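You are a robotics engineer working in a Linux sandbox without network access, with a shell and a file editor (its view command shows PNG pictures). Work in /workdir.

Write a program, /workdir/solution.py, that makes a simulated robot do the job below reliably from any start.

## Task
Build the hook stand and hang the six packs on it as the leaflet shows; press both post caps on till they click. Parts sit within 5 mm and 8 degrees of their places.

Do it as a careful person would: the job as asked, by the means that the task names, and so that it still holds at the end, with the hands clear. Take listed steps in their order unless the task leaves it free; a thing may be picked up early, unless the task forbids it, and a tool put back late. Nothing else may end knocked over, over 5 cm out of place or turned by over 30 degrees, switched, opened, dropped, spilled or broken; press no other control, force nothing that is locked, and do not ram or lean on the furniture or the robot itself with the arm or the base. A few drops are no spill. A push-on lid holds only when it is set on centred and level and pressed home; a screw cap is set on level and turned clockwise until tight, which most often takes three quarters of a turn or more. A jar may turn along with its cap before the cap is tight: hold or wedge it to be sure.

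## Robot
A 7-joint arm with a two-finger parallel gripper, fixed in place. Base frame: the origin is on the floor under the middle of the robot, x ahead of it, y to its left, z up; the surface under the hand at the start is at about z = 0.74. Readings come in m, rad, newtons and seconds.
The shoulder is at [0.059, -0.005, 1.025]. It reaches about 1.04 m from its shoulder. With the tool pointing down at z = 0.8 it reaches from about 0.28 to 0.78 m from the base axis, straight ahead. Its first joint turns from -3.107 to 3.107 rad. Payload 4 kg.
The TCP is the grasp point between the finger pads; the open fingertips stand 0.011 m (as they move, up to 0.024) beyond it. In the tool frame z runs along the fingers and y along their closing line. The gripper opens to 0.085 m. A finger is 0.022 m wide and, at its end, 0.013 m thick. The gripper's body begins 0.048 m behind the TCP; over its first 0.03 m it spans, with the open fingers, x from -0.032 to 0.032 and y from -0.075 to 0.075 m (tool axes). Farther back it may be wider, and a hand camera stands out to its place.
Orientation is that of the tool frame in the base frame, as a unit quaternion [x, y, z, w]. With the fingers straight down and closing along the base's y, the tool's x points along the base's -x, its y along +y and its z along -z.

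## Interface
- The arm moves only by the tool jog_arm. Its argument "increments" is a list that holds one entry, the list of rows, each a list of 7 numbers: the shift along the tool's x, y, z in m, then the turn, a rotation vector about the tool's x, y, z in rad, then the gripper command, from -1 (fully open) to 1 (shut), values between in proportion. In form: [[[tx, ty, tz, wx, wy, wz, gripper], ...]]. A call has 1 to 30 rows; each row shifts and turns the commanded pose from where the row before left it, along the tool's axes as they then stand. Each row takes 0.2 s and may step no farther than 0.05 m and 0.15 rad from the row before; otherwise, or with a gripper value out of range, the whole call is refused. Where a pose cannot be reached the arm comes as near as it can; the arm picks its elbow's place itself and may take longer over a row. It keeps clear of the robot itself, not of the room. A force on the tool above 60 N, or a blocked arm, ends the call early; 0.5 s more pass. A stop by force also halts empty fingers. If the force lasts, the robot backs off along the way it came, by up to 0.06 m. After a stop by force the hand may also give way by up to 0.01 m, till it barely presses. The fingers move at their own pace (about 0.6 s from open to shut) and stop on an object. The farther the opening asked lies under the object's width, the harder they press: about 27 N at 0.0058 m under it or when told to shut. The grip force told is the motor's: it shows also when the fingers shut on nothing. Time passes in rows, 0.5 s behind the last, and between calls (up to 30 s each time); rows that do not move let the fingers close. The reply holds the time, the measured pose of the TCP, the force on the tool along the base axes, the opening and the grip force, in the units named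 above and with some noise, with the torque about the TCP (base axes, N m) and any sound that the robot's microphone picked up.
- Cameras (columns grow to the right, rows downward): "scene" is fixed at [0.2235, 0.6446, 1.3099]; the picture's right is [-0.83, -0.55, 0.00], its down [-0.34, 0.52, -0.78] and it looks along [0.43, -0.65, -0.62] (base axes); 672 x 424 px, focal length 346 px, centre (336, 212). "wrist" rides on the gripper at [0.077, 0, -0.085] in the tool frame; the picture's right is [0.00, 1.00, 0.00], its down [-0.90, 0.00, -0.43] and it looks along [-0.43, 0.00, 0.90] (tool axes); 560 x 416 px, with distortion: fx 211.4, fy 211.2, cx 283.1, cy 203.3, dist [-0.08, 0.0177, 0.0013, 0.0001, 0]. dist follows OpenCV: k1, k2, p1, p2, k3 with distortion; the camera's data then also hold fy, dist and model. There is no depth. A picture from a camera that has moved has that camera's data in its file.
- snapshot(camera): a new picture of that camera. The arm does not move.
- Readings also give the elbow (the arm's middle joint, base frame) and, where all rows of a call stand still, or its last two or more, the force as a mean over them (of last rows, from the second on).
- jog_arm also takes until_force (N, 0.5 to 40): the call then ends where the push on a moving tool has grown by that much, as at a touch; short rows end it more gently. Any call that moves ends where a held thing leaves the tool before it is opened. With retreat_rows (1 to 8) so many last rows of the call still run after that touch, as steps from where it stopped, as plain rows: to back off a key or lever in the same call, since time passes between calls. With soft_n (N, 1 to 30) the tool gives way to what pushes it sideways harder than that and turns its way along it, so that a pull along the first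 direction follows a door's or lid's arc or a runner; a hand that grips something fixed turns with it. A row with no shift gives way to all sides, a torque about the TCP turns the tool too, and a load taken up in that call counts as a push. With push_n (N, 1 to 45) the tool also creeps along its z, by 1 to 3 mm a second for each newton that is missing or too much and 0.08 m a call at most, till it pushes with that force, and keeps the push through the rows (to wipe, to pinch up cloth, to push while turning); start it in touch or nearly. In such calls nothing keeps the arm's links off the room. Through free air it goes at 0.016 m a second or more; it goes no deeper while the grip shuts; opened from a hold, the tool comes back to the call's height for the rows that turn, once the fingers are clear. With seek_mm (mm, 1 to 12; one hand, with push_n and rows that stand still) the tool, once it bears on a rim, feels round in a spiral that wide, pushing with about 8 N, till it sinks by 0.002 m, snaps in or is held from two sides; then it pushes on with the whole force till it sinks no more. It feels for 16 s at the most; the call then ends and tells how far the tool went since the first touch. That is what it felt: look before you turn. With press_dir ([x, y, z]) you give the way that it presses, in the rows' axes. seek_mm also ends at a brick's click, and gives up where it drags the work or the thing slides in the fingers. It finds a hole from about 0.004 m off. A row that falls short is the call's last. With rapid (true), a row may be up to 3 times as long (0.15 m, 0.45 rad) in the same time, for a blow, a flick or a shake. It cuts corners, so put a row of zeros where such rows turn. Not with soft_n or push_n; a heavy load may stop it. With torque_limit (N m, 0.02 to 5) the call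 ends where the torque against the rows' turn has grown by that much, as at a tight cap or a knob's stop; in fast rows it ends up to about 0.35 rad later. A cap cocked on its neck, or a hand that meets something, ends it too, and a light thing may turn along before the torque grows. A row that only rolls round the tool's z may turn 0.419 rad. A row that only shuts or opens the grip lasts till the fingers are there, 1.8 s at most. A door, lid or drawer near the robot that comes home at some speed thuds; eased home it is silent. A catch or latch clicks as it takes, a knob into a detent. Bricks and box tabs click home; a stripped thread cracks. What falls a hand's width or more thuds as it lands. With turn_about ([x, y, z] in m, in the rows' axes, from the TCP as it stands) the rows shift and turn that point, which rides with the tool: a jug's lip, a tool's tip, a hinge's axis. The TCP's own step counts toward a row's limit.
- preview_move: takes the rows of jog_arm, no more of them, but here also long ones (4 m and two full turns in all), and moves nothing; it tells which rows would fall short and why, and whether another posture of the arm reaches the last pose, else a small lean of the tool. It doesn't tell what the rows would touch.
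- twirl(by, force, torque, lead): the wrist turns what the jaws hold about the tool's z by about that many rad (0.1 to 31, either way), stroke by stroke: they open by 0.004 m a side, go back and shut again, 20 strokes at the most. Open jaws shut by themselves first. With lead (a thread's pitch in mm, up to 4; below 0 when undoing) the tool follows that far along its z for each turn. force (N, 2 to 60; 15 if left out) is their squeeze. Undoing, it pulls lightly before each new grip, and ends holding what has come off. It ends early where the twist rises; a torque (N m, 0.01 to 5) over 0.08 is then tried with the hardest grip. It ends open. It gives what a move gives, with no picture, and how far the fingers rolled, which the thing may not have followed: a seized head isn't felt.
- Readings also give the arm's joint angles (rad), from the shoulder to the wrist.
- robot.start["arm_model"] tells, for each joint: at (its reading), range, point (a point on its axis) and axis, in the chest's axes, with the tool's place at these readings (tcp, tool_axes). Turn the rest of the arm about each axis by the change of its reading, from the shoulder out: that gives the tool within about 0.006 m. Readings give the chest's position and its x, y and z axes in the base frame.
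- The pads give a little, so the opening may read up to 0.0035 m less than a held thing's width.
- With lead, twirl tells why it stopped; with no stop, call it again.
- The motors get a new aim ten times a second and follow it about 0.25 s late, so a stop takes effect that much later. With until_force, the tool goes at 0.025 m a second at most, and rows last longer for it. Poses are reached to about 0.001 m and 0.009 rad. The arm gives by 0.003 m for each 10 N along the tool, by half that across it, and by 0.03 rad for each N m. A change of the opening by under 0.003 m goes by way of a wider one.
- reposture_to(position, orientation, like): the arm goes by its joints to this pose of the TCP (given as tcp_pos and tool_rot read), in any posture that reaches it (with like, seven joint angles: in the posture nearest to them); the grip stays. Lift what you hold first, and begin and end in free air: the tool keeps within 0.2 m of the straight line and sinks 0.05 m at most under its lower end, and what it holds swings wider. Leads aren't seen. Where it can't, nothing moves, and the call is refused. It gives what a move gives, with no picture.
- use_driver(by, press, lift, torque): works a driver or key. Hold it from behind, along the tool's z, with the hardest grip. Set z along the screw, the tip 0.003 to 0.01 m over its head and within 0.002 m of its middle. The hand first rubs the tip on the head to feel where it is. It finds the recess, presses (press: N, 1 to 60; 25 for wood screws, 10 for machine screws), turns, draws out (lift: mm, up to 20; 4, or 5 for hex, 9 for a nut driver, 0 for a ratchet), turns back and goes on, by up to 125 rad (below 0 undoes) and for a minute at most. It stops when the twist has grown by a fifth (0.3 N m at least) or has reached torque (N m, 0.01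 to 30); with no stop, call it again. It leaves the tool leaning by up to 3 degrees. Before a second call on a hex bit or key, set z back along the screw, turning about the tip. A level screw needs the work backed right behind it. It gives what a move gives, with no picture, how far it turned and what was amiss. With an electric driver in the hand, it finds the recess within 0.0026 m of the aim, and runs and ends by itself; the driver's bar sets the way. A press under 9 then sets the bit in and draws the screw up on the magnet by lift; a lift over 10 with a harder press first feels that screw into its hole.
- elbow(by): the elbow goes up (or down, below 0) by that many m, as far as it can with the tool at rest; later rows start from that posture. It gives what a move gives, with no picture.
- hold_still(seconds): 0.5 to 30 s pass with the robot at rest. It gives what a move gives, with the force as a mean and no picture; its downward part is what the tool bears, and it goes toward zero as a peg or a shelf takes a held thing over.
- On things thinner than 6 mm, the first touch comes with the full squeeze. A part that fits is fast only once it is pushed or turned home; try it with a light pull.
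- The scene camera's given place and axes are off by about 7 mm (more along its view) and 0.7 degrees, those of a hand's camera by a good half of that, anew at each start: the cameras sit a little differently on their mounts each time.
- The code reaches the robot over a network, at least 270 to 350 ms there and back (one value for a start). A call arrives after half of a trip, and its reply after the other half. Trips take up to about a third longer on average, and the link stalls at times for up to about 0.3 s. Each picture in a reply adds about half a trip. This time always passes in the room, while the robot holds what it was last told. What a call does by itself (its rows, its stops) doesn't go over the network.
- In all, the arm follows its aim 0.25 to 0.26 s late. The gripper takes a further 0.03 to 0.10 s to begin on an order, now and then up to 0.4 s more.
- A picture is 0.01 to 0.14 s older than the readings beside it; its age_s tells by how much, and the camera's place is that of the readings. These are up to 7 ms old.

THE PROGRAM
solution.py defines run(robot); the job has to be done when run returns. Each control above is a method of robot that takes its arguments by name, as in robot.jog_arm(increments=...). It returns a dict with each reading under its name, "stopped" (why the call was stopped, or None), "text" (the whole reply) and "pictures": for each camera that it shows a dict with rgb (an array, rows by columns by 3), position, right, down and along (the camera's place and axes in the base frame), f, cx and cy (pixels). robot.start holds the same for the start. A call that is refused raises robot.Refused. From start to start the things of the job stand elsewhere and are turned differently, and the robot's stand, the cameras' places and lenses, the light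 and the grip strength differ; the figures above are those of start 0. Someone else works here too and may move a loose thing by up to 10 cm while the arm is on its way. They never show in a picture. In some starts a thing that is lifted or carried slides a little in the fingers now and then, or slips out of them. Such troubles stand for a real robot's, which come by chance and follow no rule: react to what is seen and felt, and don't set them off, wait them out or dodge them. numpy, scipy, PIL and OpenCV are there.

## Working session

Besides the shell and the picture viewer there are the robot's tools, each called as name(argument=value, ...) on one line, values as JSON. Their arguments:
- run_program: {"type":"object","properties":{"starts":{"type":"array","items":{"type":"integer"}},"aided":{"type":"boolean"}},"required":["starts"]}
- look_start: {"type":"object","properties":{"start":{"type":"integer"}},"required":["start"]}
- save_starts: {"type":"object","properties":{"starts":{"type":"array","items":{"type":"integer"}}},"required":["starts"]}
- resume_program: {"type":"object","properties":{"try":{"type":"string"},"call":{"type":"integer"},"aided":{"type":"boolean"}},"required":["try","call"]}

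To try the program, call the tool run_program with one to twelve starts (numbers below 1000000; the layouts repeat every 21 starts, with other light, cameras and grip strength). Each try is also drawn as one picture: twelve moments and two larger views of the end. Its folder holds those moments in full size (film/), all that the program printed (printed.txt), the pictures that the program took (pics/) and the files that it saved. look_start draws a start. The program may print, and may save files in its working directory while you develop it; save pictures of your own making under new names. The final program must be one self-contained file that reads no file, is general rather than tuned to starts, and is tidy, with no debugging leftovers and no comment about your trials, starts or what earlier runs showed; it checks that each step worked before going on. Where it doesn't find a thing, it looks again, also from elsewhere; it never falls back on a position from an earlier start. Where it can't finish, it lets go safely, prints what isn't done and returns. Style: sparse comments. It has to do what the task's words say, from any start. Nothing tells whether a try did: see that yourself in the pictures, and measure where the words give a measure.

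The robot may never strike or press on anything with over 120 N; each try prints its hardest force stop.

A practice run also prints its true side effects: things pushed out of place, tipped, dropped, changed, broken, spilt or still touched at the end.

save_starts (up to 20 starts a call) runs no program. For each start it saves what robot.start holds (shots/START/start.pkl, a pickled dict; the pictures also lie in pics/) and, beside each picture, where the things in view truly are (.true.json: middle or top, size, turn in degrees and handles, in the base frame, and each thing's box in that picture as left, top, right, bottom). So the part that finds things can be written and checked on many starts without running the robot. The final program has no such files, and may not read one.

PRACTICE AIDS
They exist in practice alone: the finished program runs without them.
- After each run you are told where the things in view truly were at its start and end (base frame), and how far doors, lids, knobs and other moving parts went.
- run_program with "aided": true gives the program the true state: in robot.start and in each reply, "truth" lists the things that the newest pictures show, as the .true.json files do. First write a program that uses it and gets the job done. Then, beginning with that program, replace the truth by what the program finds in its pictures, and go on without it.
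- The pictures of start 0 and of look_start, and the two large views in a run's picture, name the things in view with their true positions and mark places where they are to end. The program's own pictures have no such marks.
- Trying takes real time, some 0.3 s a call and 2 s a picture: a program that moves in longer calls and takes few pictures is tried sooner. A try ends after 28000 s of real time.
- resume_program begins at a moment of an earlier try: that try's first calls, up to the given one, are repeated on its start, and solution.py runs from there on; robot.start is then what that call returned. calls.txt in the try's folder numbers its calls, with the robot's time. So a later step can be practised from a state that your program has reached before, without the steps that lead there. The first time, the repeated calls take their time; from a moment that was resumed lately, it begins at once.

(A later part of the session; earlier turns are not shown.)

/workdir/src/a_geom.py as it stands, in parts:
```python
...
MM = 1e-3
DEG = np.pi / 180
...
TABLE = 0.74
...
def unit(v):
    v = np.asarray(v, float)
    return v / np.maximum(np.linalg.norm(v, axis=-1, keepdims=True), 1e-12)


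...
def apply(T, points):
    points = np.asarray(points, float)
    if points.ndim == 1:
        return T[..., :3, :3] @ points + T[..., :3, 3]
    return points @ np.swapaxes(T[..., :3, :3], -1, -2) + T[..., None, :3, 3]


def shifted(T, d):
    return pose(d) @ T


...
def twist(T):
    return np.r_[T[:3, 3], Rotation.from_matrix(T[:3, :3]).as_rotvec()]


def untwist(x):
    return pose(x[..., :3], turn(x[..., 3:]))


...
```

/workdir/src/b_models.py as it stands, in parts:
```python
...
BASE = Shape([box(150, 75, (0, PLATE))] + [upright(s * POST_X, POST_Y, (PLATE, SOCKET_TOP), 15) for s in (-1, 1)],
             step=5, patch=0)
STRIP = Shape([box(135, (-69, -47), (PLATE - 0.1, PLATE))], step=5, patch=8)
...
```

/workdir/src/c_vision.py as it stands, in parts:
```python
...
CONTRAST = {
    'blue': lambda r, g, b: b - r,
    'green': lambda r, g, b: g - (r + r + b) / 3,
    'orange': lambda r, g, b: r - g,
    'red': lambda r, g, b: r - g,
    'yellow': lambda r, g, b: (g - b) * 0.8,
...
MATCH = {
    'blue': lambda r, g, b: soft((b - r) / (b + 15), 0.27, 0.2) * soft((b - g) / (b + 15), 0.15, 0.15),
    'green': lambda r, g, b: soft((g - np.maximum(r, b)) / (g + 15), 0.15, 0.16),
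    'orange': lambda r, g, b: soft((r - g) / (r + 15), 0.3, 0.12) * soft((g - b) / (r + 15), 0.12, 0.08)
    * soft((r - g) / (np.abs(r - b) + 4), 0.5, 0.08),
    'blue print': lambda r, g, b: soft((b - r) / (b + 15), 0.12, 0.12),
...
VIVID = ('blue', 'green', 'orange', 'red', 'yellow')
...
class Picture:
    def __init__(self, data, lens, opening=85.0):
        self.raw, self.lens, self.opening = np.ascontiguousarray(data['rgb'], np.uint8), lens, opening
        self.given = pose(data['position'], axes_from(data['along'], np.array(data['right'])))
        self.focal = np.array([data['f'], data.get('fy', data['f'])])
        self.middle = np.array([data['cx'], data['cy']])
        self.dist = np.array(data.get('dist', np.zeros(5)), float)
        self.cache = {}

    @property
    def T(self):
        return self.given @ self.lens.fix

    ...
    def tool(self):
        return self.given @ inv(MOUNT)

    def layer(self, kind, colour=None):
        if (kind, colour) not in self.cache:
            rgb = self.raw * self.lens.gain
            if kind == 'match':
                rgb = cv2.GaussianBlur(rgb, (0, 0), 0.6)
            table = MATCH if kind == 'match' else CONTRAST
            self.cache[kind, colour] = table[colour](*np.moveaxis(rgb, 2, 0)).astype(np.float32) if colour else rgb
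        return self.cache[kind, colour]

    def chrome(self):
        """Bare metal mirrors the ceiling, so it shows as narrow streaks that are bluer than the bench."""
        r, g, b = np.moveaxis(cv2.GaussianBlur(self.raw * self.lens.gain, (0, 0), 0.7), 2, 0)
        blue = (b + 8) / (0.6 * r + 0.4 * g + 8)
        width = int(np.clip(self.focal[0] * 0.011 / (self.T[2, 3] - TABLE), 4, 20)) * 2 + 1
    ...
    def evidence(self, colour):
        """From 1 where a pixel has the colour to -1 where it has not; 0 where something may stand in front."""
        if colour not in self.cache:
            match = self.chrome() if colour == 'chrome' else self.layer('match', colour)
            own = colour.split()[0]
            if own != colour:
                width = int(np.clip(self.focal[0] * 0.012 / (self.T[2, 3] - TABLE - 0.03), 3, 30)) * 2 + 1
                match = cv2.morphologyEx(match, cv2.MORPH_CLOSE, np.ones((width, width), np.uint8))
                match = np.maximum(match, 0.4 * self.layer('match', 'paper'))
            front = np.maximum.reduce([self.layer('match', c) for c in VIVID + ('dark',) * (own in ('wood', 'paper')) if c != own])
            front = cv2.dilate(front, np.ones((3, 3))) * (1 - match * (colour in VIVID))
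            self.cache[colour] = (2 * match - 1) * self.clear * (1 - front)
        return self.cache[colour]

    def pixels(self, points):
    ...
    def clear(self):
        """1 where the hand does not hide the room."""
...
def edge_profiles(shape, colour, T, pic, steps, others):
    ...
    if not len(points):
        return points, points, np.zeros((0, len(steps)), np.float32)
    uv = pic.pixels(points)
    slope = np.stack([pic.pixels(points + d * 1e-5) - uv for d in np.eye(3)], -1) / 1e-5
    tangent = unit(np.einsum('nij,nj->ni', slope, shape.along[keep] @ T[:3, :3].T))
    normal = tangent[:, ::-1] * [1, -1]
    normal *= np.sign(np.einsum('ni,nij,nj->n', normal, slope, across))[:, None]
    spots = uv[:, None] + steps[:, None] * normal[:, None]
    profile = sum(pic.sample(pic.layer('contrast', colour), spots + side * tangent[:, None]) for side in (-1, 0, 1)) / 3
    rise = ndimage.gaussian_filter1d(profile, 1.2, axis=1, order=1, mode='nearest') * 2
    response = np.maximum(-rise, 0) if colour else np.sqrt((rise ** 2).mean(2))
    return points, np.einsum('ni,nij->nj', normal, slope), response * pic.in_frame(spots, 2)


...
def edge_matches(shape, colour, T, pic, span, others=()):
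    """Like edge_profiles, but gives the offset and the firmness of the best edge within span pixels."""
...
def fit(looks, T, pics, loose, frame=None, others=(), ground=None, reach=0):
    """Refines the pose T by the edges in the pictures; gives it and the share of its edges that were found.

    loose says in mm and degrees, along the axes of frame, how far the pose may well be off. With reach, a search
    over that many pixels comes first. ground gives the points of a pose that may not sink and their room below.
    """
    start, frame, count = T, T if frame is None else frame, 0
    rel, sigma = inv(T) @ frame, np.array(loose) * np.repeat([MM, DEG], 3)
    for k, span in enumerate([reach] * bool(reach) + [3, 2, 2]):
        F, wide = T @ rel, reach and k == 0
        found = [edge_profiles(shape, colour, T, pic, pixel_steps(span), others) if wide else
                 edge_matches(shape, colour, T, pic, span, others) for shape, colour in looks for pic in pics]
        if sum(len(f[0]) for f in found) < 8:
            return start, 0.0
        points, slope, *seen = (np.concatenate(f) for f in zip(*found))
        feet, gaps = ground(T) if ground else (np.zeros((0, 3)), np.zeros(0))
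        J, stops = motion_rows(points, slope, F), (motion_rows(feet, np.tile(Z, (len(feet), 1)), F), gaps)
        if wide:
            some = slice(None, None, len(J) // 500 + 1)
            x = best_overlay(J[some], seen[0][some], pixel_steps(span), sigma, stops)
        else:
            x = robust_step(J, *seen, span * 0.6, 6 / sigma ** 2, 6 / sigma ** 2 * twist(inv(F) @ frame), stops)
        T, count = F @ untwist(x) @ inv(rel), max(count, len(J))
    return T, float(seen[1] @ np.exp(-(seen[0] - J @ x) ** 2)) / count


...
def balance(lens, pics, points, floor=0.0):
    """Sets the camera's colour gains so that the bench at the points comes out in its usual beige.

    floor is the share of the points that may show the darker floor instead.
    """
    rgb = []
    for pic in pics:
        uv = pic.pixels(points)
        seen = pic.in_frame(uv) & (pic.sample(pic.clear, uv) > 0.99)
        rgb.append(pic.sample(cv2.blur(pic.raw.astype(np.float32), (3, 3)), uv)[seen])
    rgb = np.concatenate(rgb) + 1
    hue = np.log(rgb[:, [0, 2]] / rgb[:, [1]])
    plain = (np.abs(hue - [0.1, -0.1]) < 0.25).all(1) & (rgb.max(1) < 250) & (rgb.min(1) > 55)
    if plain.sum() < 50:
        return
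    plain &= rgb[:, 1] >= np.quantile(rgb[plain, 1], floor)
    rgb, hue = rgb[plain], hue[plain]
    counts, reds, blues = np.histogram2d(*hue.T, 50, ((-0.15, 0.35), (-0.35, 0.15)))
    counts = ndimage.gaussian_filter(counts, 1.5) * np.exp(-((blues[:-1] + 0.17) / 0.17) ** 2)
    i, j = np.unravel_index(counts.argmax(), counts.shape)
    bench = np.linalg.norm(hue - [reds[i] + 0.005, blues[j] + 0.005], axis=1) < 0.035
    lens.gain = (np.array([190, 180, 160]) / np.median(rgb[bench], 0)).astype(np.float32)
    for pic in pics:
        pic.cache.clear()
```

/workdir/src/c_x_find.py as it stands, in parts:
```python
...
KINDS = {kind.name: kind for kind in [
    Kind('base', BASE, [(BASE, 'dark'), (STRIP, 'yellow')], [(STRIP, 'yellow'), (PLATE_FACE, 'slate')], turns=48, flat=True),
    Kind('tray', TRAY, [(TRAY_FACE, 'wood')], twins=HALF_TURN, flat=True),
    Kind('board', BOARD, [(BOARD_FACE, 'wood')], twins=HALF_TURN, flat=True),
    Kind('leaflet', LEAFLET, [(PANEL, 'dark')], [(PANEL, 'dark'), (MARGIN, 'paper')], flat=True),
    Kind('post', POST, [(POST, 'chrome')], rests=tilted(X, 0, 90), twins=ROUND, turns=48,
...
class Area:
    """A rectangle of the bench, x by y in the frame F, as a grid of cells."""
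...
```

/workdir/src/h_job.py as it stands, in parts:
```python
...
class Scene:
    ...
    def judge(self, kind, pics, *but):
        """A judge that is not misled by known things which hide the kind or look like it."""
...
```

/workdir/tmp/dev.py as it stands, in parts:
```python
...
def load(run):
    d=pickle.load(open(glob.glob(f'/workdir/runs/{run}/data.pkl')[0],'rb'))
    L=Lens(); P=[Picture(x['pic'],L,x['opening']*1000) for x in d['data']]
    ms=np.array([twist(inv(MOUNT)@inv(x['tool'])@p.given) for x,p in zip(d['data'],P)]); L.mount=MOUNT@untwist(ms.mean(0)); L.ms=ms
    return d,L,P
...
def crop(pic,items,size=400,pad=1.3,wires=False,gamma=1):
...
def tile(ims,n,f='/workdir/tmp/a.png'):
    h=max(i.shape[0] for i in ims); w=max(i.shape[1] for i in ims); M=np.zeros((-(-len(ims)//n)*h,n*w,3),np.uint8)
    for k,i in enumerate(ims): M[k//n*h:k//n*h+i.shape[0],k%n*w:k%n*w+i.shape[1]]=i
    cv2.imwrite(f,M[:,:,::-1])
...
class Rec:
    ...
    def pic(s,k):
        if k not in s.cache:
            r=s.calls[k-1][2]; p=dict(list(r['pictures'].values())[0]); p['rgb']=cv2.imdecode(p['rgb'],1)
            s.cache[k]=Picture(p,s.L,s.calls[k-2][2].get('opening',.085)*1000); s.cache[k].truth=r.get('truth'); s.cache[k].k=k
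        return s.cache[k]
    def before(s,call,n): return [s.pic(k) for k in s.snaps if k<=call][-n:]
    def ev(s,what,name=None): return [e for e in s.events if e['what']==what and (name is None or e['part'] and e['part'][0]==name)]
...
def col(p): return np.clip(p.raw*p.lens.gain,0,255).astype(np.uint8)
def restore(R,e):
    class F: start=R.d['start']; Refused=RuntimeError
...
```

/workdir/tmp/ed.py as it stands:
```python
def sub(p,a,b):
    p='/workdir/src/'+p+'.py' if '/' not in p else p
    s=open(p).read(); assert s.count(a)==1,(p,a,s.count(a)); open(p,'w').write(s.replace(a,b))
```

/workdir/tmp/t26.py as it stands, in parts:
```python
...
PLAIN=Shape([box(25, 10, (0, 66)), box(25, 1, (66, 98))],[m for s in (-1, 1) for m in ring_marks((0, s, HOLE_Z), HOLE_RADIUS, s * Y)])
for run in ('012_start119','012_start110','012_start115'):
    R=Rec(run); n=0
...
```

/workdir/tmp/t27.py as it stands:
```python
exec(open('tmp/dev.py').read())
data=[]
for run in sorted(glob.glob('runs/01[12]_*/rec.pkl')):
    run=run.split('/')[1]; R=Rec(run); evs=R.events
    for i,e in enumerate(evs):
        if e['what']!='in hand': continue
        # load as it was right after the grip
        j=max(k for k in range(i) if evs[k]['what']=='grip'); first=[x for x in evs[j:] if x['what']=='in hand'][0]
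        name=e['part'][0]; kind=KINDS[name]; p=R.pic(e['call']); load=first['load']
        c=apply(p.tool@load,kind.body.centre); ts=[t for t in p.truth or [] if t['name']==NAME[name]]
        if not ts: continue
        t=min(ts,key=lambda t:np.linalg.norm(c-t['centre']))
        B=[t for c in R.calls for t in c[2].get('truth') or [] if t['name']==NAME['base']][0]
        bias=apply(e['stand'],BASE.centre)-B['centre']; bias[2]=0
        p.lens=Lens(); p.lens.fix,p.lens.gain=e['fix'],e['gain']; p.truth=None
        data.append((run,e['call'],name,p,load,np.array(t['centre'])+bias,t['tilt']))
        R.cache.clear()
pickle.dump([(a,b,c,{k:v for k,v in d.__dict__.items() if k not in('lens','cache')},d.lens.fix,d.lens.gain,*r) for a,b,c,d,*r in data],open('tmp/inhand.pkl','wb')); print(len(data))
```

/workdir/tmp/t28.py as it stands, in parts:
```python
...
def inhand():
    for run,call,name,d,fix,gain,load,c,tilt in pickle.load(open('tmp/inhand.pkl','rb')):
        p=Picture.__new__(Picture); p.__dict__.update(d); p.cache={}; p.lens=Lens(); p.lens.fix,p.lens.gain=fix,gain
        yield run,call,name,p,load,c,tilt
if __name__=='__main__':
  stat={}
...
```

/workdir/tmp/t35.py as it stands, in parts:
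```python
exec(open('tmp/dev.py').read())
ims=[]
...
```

View /workdir/tmp/a.png

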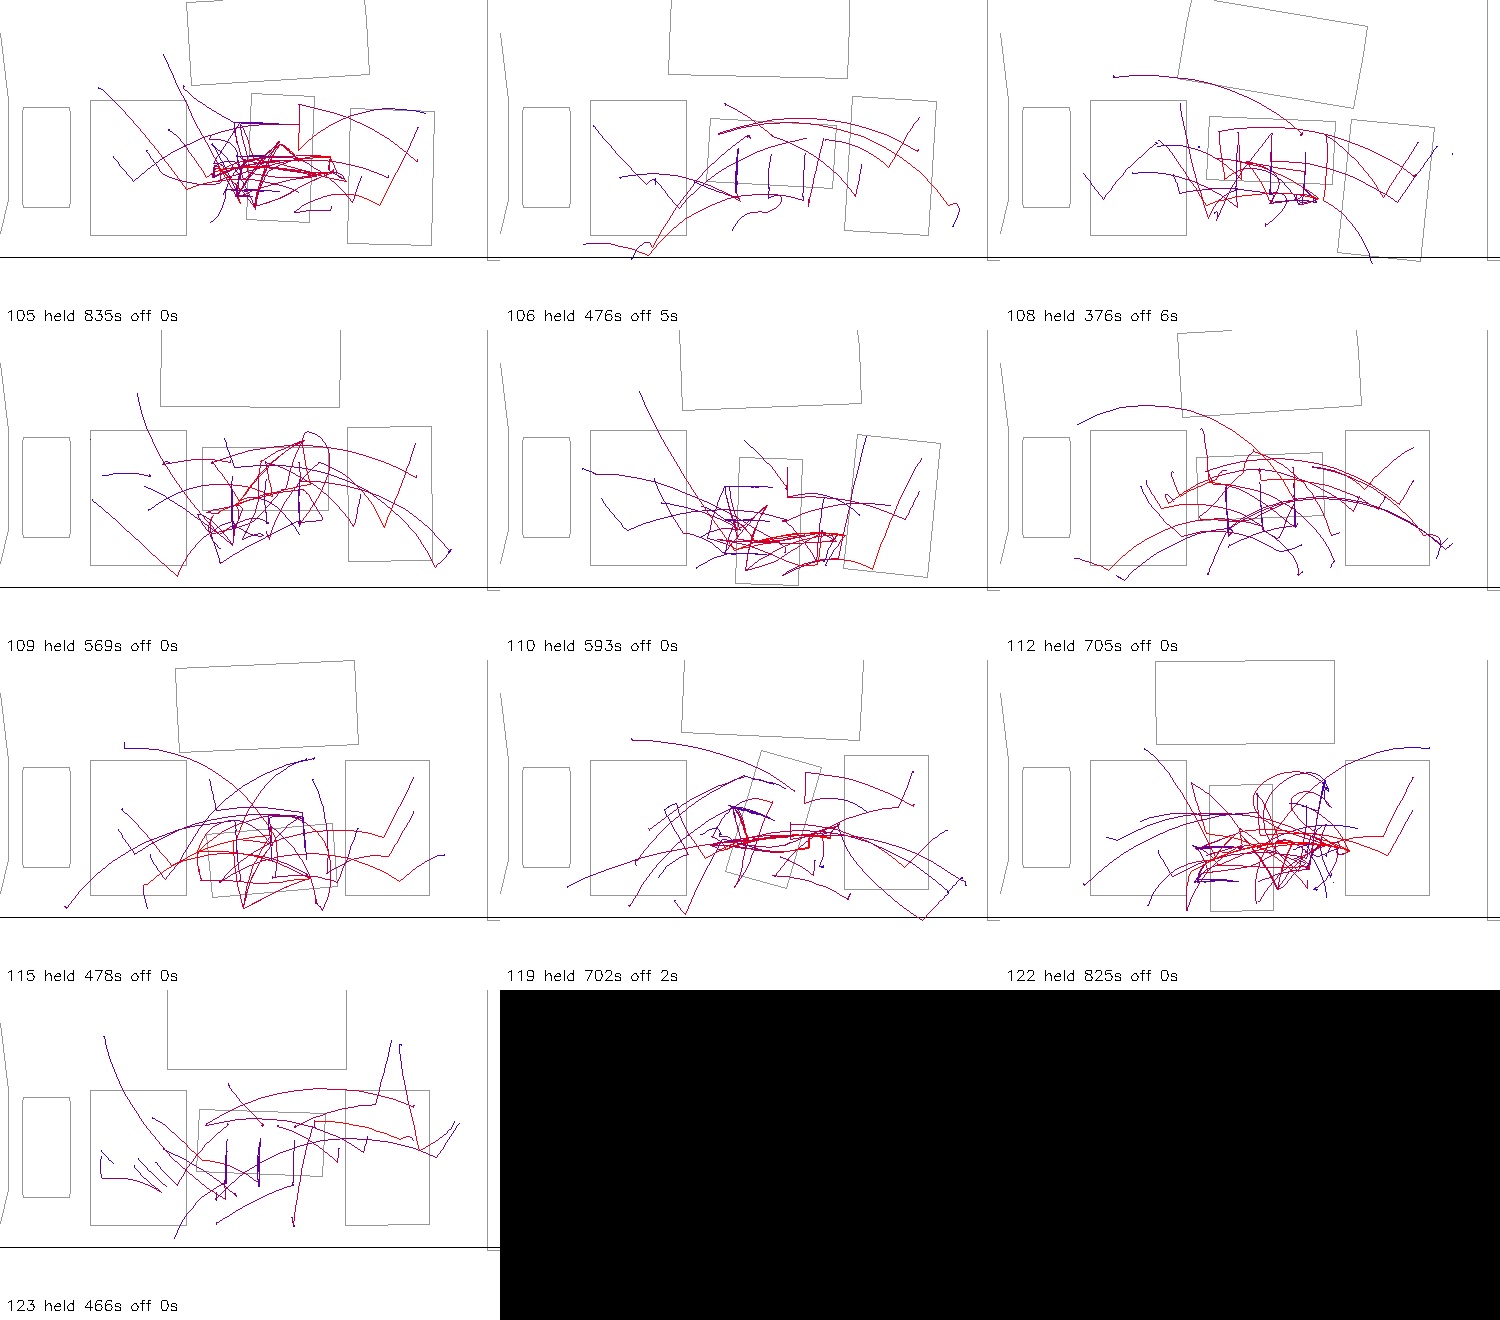

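```bash
cd /workdir; export OMP_NUM_THREADS=1; cat > tmp/t36.py <<'E'
exec(open('tmp/dev.py').read())
D=[json.load(open(f)) for f in glob.glob('shots/*/pics/000_wrist.json')]
print(np.array([[d['f'],*d['dist']] for d in D]).min(0),np.array([[d['f'],*d['dist']] for d in D]).max(0))
r=np.linspace(0,3,31); print(sorted(round(float((r*(1+d['dist'][0]*r**2+d['dist'][1]*r**4)*d['f'])[-1])) for d in D))
R=Rec('012_start119'); e=[e for e in R.events if e['call']==861 and e['what']=='stand'][0]; j=restore(R,e)
p=R.pic(861); kind=KINDS['base']
for sh,c in kind.edges:
    pts,sl,o,f=edge_matches(sh,c,j.stand,p,3,j.judge(kind,[p]).others); print(len(pts),np.linalg.norm(sl,axis=1).max(),p.dist)
pics=R.before(877,4); print([p.k for p in pics])
for p in pics:
  for sh,c in kind.edges:
    pts,sl,o,f=edge_matches(sh,c,j.stand,p,3,j.judge(kind,[p]).others); print(p.k,len(pts),np.linalg.norm(sl,axis=1).max(initial=0).round(),f.mean().round(2),end=' | ')
for e in R.events:
    if e['call'] in (861,877): print(e['what'],e['stand'][:3,3])
tile([crop(p,[(BASE,j.stand,'dark'),(STRIP,j.stand,'yellow')],450) for p in pics],4)
E
python tmp/t36.py
```

```text
[211.4    -0.08    0.018   0.001   0.      0.   ] [211.4    -0.08    0.018   0.001   0.      0.   ]
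[1087, 1087, 1087, 1087, 1087, 1087, 1087, 1087, 1087, 1087, 1087, 1087, 1087, 1087, 1087, 1087, 1087, 1087, 1087, 1087, 1087, 1087, 1087, 1087]
144 1135.6380780829484 [-0.08   0.018  0.001  0.     0.   ]
118 1095.3293613718922 [-0.08   0.018  0.001  0.     0.   ]
[865, 869, 872, 877]
865 62 673.0 0.98 | 865 17 522.0 1.0 | 869 55 585.0 1.0 | 869 53 570.0 1.0 | 872 68 698.0 1.0 | 872 70 690.0 1.0 | 877 68 886.0 0.99 | 877 29 680.0 1.0 | in hand [0.555 0.057 0.74 ]
stand [0.555 0.057 0.74 ]
stand anew [0.556 0.057 0.741]
TROUBLE [0.566 0.06  0.754]
```

View /workdir/tmp/a.png

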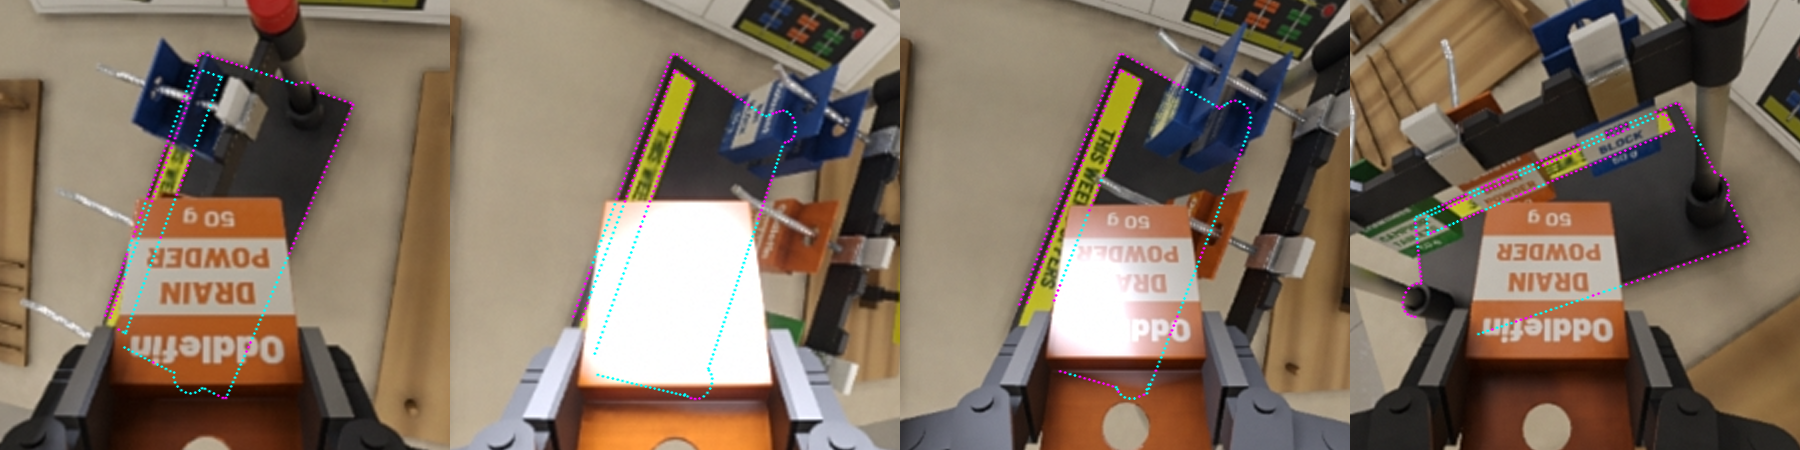

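```bash
cd /workdir; export OMP_NUM_THREADS=1 OPENBLAS_NUM_THREADS=1; python - <<'E'
exec(open('tmp/dev.py').read())
R=Rec('012_start119'); print([f"{np.abs(e['stand'][:3,:3].T@e['stand'][:3,:3]-np.eye(3)).max():.0e}" for e in R.ev('stand anew')+R.events[-1:]])
exec(open('/workdir/tmp/ed.py').read())
sub('c_vision','''    start, frame, count = T, T if frame is None else frame, 0
    rel, sigma''','''    T, frame = (untwist(twist(A)) for A in (T, T if frame is None else frame))
    start, count = T, 0
    rel, sigma''')
sub('c_vision','''    return T, float(seen[1] @ np.exp(-(seen[0] - J @ x) ** 2)) / count''','''    slack = np.maximum(1, 0.6 * MM * np.linalg.norm(slope, axis=1))
    return T, float(seen[1] @ np.exp(-((seen[0] - J @ x) / slack) ** 2)) / count''')
sub('c_vision','''        self.cache = {}

''','''
''')
sub('c_vision','''    def layer(self, kind, colour=None):
        if (kind, colour) not in self.cache:
            rgb = self.raw * self.lens.gain
            if kind == 'match':
                rgb = cv2.GaussianBlur(rgb, (0, 0), 0.6)
            table = MATCH if kind == 'match' else CONTRAST
            self.cache[kind, colour] = table[colour](*np.moveaxis(rgb, 2, 0)).astype(np.float32) if colour else rgb
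        return self.cache[kind, colour]

    def chrome(self):
        """Bare metal mirrors the ceiling, so it shows as narrow streaks that are bluer than the bench."""
        r, g, b = np.moveaxis(cv2.GaussianBlur(self.raw * self.lens.gain, (0, 0), 0.7), 2, 0)
''','''    def channels(self, blur):
        return cv2.split(cv2.GaussianBlur(self.raw * self.lens.gain, (0, 0), blur))

    @functools.lru_cache(24)
    def contrast(self, colour):
        rgb = self.raw * self.lens.gain
        return CONTRAST[colour](*cv2.split(rgb)) if colour else rgb

    @functools.lru_cache(30)
    def matches(self):
        rgb = self.channels(0.6)
        return {colour: np.uint8(255 * match(*rgb)) for colour, match in MATCH.items()}

    def match(self, *colours):
        return np.maximum.reduce([self.matches()[colour] for colour in colours]) / np.float32(255)

    def chrome(self):
        """Bare metal mirrors the ceiling, so it shows as narrow streaks that are bluer than the bench."""
        r, g, b = self.channels(0.7)
''')
sub('c_vision','''        if colour not in self.cache:
            match = self.chrome() if colour == 'chrome' else self.layer('match', colour)
            own = colour.split()[0]
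            if own != colour:
                width = int(np.clip(self.focal[0] * 0.012 / (self.T[2, 3] - TABLE - 0.03), 3, 30)) * 2 + 1
                match = cv2.morphologyEx(match, cv2.MORPH_CLOSE, np.ones((width, width), np.uint8))
                match = np.maximum(match, 0.4 * self.layer('match', 'paper'))
            front = np.maximum.reduce([self.layer('match', c) for c in VIVID + ('dark',) * (own in ('wood', 'paper')) if c != own])
            front = cv2.dilate(front, np.ones((3, 3))) * (1 - match * (colour in VIVID))
            self.cache[colour] = (2 * match - 1) * self.clear * (1 - front)
        return self.cache[colour]
''','''        match = self.chrome() if colour == 'chrome' else self.match(colour)
        own = colour.split()[0]
        if own != colour:
            width = int(np.clip(self.focal[0] * 0.012 / (self.T[2, 3] - TABLE - 0.03), 3, 30)) * 2 + 1
            match = np.maximum(cv2.morphologyEx(match, cv2.MORPH_CLOSE, np.ones((width, width), np.uint8)), 0.4 * self.match('paper'))
        front = self.match(*[c for c in VIVID + ('dark',) * (own in ('wood', 'paper')) if c != own])
        front = cv2.dilate(front, np.ones((3, 3))) * (1 - match * (colour in VIVID))
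        return (2 * match - 1) * self.clear * (1 - front)
''')
sub('c_vision',"pic.layer('contrast', colour)","pic.contrast(colour)")
sub('c_vision','''    for pic in pics:
        pic.cache.clear()''','''    Picture.contrast.cache_clear()
    Picture.matches.cache_clear()''')
E
grep -n "layer(" src/*.py; sed -i "s/bias=apply(e\['stand'\],BASE.centre)/bias=apply(R.ev('survey')[0]['stand'],BASE.centre)/" tmp/t27.py; python tmp/t27.py
cat > tmp/t37.py <<'E'
exec(open('tmp/t28.py').read().replace("__name__=='__main__'","False"))
rows=[]
for run,call,name,p,load,c,tilt in inhand():
    kind=KINDS[name]; T=p.tool@load; tool=p.tool
    fs=[fit(kind.edges,T,[p],(0.7, 0.2, 0.7, 0.3, 1, 0.3),tool)]
    down=unit(-Z+tool[:3,1]*tool[2,1])
    fs+=[fit(kind.edges,shifted(T,down*d*MM),[p],(5, 0.3, 5, 0.5, 8, 0.5),tool,reach=24) for d in (0,)]
    fs+=[max([fit(kind.edges,shifted(T,down*d*MM),[p],(2, 0.3, 2, 0.3, 1.5, 0.3),tool,reach=8) for d in ds],key=lambda f:f[1]) for ds in ((0,),(5,),(10,),(14,))]
    rows.append((run,call,name,[(s,np.linalg.norm(apply(F,kind.body.centre)-c)*1000,abs(np.arccos(min(F[2,2],1))/DEG-tilt),np.linalg.norm(apply(F,kind.body.centre)-apply(T,kind.body.centre))*1000) for F,s in fs]))
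pickle.dump(rows,open('tmp/inhand_rows.pkl','wb'))
E
time python tmp/t37.py; cat > tmp/t38.py <<'E'
import pickle,numpy as np
rows=pickle.load(open('tmp/inhand_rows.pkl','rb'))
grp=lambda n:'pack' if n in('blue','green','orange') else n
for label,bonus,per in (('tight',[9,0,0,0,0,0],0),('old',[.08,0,-9,-9,-9,-9],0),('b.15',[.15,0,-9,-9,-9,-9],0),('all',[.1,0,.04,.04,.02,0],0),('all/mm',[.06,0,.03,.03,.03,.03],.015),('wide/mm',[.06,0,-9,-9,-9,-9],.015),('near',[.06,-.08,.0,0,0,0],.012),('best',None,0)):
    out={}
    for run,call,name,f in rows:
        f=np.array(f); k=(f[:,0]+bonus-per*f[:,3]).argmax() if bonus else (f[:,1]+f[:,2]/2).argmin(); out.setdefault(grp(name),[]).append(f[k,1:3])
    print(label.ljust(8),*[f"{n}:{len(v)} m{np.mean(np.array(v)[:,0]):.1f} >3:{sum(x[0]>3 for x in v)} >5:{sum(x[0]>5 for x in v)} a:{sum(x[1]>4 for x in v)} |" for n,v in out.items()])
E
python tmp/t38.py
```

```text
['2e-12', '3e-10', '1e-07', '4e-04', '1e-01', '8e-01']
268
tight    post:29 m0.9 >3:0 >5:0 a:0 | sign:23 m1.5 >3:3 >5:0 a:0 | bar:12 m1.0 >3:0 >5:0 a:0 | cap:23 m0.9 >3:0 >5:0 a:0 | hook:51 m1.9 >3:9 >5:3 a:4 | pack:130 m2.0 >3:18 >5:12 a:6 |
old      post:29 m1.1 >3:1 >5:0 a:0 | sign:23 m1.7 >3:1 >5:0 a:0 | bar:12 m1.2 >3:1 >5:0 a:0 | cap:23 m0.9 >3:0 >5:0 a:0 | hook:51 m1.9 >3:7 >5:4 a:2 | pack:130 m1.8 >3:15 >5:10 a:3 |
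b.15     post:29 m1.0 >3:1 >5:0 a:0 | sign:23 m1.5 >3:1 >5:0 a:0 | bar:12 m1.0 >3:0 >5:0 a:0 | cap:23 m0.9 >3:0 >5:0 a:0 | hook:51 m1.9 >3:6 >5:5 a:2 | pack:130 m1.8 >3:11 >5:10 a:2 |
all      post:29 m1.0 >3:0 >5:0 a:0 | sign:23 m2.4 >3:4 >5:3 a:0 | bar:12 m2.6 >3:4 >5:1 a:0 | cap:23 m1.2 >3:2 >5:1 a:0 | hook:51 m2.0 >3:8 >5:5 a:3 | pack:130 m1.5 >3:11 >5:3 a:0 |
all/mm   post:29 m1.0 >3:0 >5:0 a:0 | sign:23 m1.8 >3:1 >5:0 a:0 | bar:12 m1.2 >3:1 >5:0 a:0 | cap:23 m0.9 >3:0 >5:0 a:0 | hook:51 m1.5 >3:3 >5:0 a:2 | pack:130 m1.4 >3:8 >5:3 a:0 |
wide/mm  post:29 m1.1 >3:1 >5:0 a:0 | sign:23 m1.7 >3:1 >5:0 a:0 | bar:12 m1.0 >3:0 >5:0 a:0 | cap:23 m0.9 >3:0 >5:0 a:0 | hook:51 m1.9 >3:7 >5:4 a:2 | pack:130 m1.8 >3:13 >5:10 a:3 |
near     post:29 m1.0 >3:0 >5:0 a:0 | sign:23 m2.0 >3:3 >5:2 a:0 | bar:12 m1.2 >3:1 >5:0 a:0 | cap:23 m0.9 >3:0 >5:0 a:0 | hook:51 m1.6 >3:4 >5:2 a:4 | pack:130 m1.4 >3:7 >5:3 a:0 |
best     post:29 m0.8 >3:0 >5:0 a:0 | sign:23 m1.3 >3:0 >5:0 a:0 | bar:12 m0.9 >3:0 >5:0 a:0 | cap:23 m0.8 >3:0 >5:0 a:0 | hook:51 m1.4 >3:2 >5:0 a:1 | pack:130 m0.9 >3:0 >5:0 a:0 |
real	1m38.525s
user	1m34.036s
sys	0m4.382s
```

```bash
cd /workdir; export OMP_NUM_THREADS=1 OPENBLAS_NUM_THREADS=1; cat runs/012_start107/log.txt | cut -c1-100 | head -12; cat > tmp/t39.py <<'E'
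exec(open('tmp/dev.py').read())
R=Rec('012_start107'); P=[R.pic(k) for k in R.snaps]; print(R.L.gain)
area=Area(np.eye(4),(-0.1,0.85),(-0.75,0.8),5*MM)
ims=[]
for p in P[:2]+P[3:4]:
    ev=lambda c:np.dstack([np.uint8(np.clip(p.evidence(x)*127+128,0,255)) for x in c])
    ims+=[col(p),ev(('yellow','slate','wood')),ev(('orange','green','blue'))]
tile(ims,3)
E
python tmp/t39.py
```

```text
4 8s c3 w0 base 0.00 
7 14s c4 w0 base 0.00 
10 20s c4 w0 base 0.10 
13 25s c5 w1 base 0.07 
16 30s c6 w1 base 0.07 
19 39s c8 w1 base 0.06 
20 42s c8 w1 end 
[0.875 0.917 0.944]
```

View /workdir/tmp/a.png

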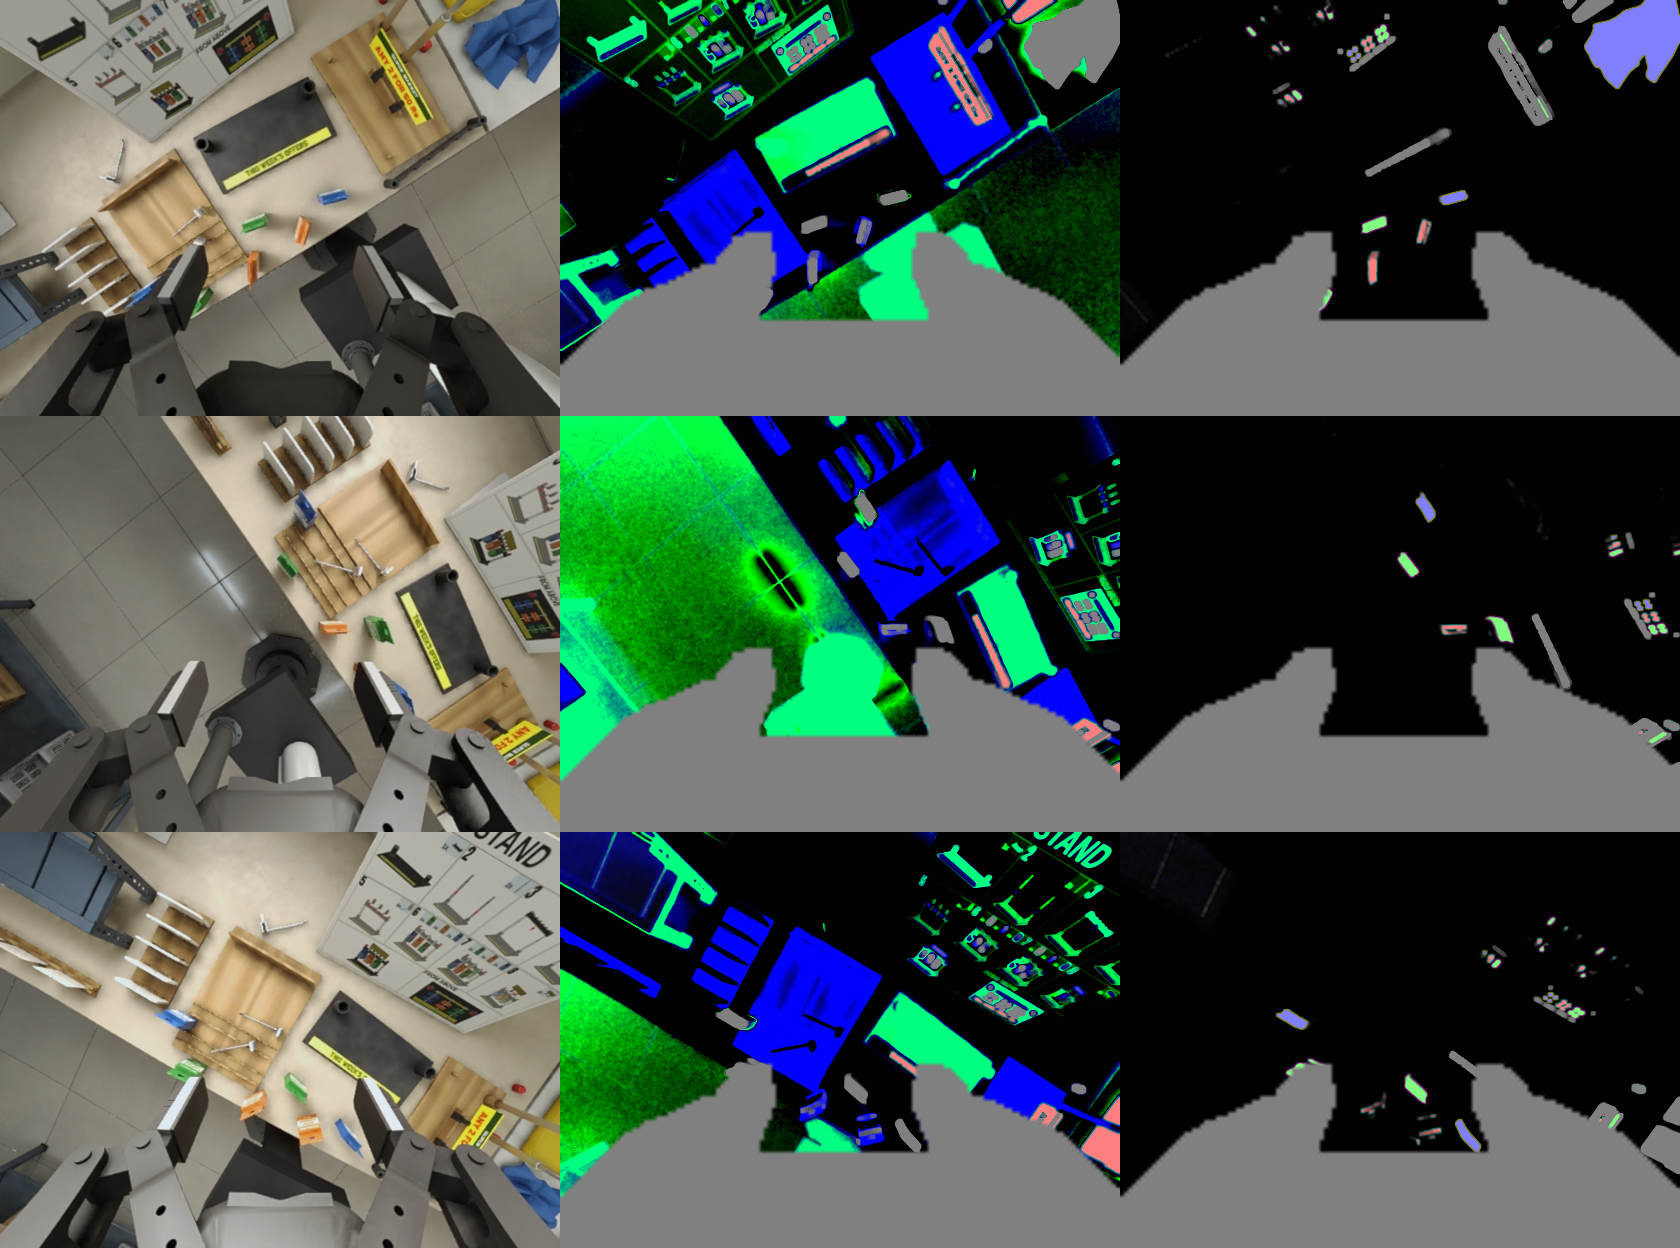

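```bash
cd /workdir; ls; wc -l src/*.py; cat build.sh
```

```text
build.sh
data.pkl
log.txt
pics
runs
shots
solution.py
src
start0
tmp
    97 src/a_geom.py
   189 src/b_models.py
   326 src/c_vision.py
   249 src/c_x_find.py
    91 src/d_kin.py
    64 src/e_world.py
   228 src/f_arm.py
    77 src/g_grips.py
   227 src/h_job.py
   512 src/i_work.py
  2060 total
#!/bin/bash
cd /workdir
if [ "$1" = final ]; then cat src/*.py | grep -v '#dbg' > solution.py; else cat src/*.py tmp/harness.py > solution.py; fi
```

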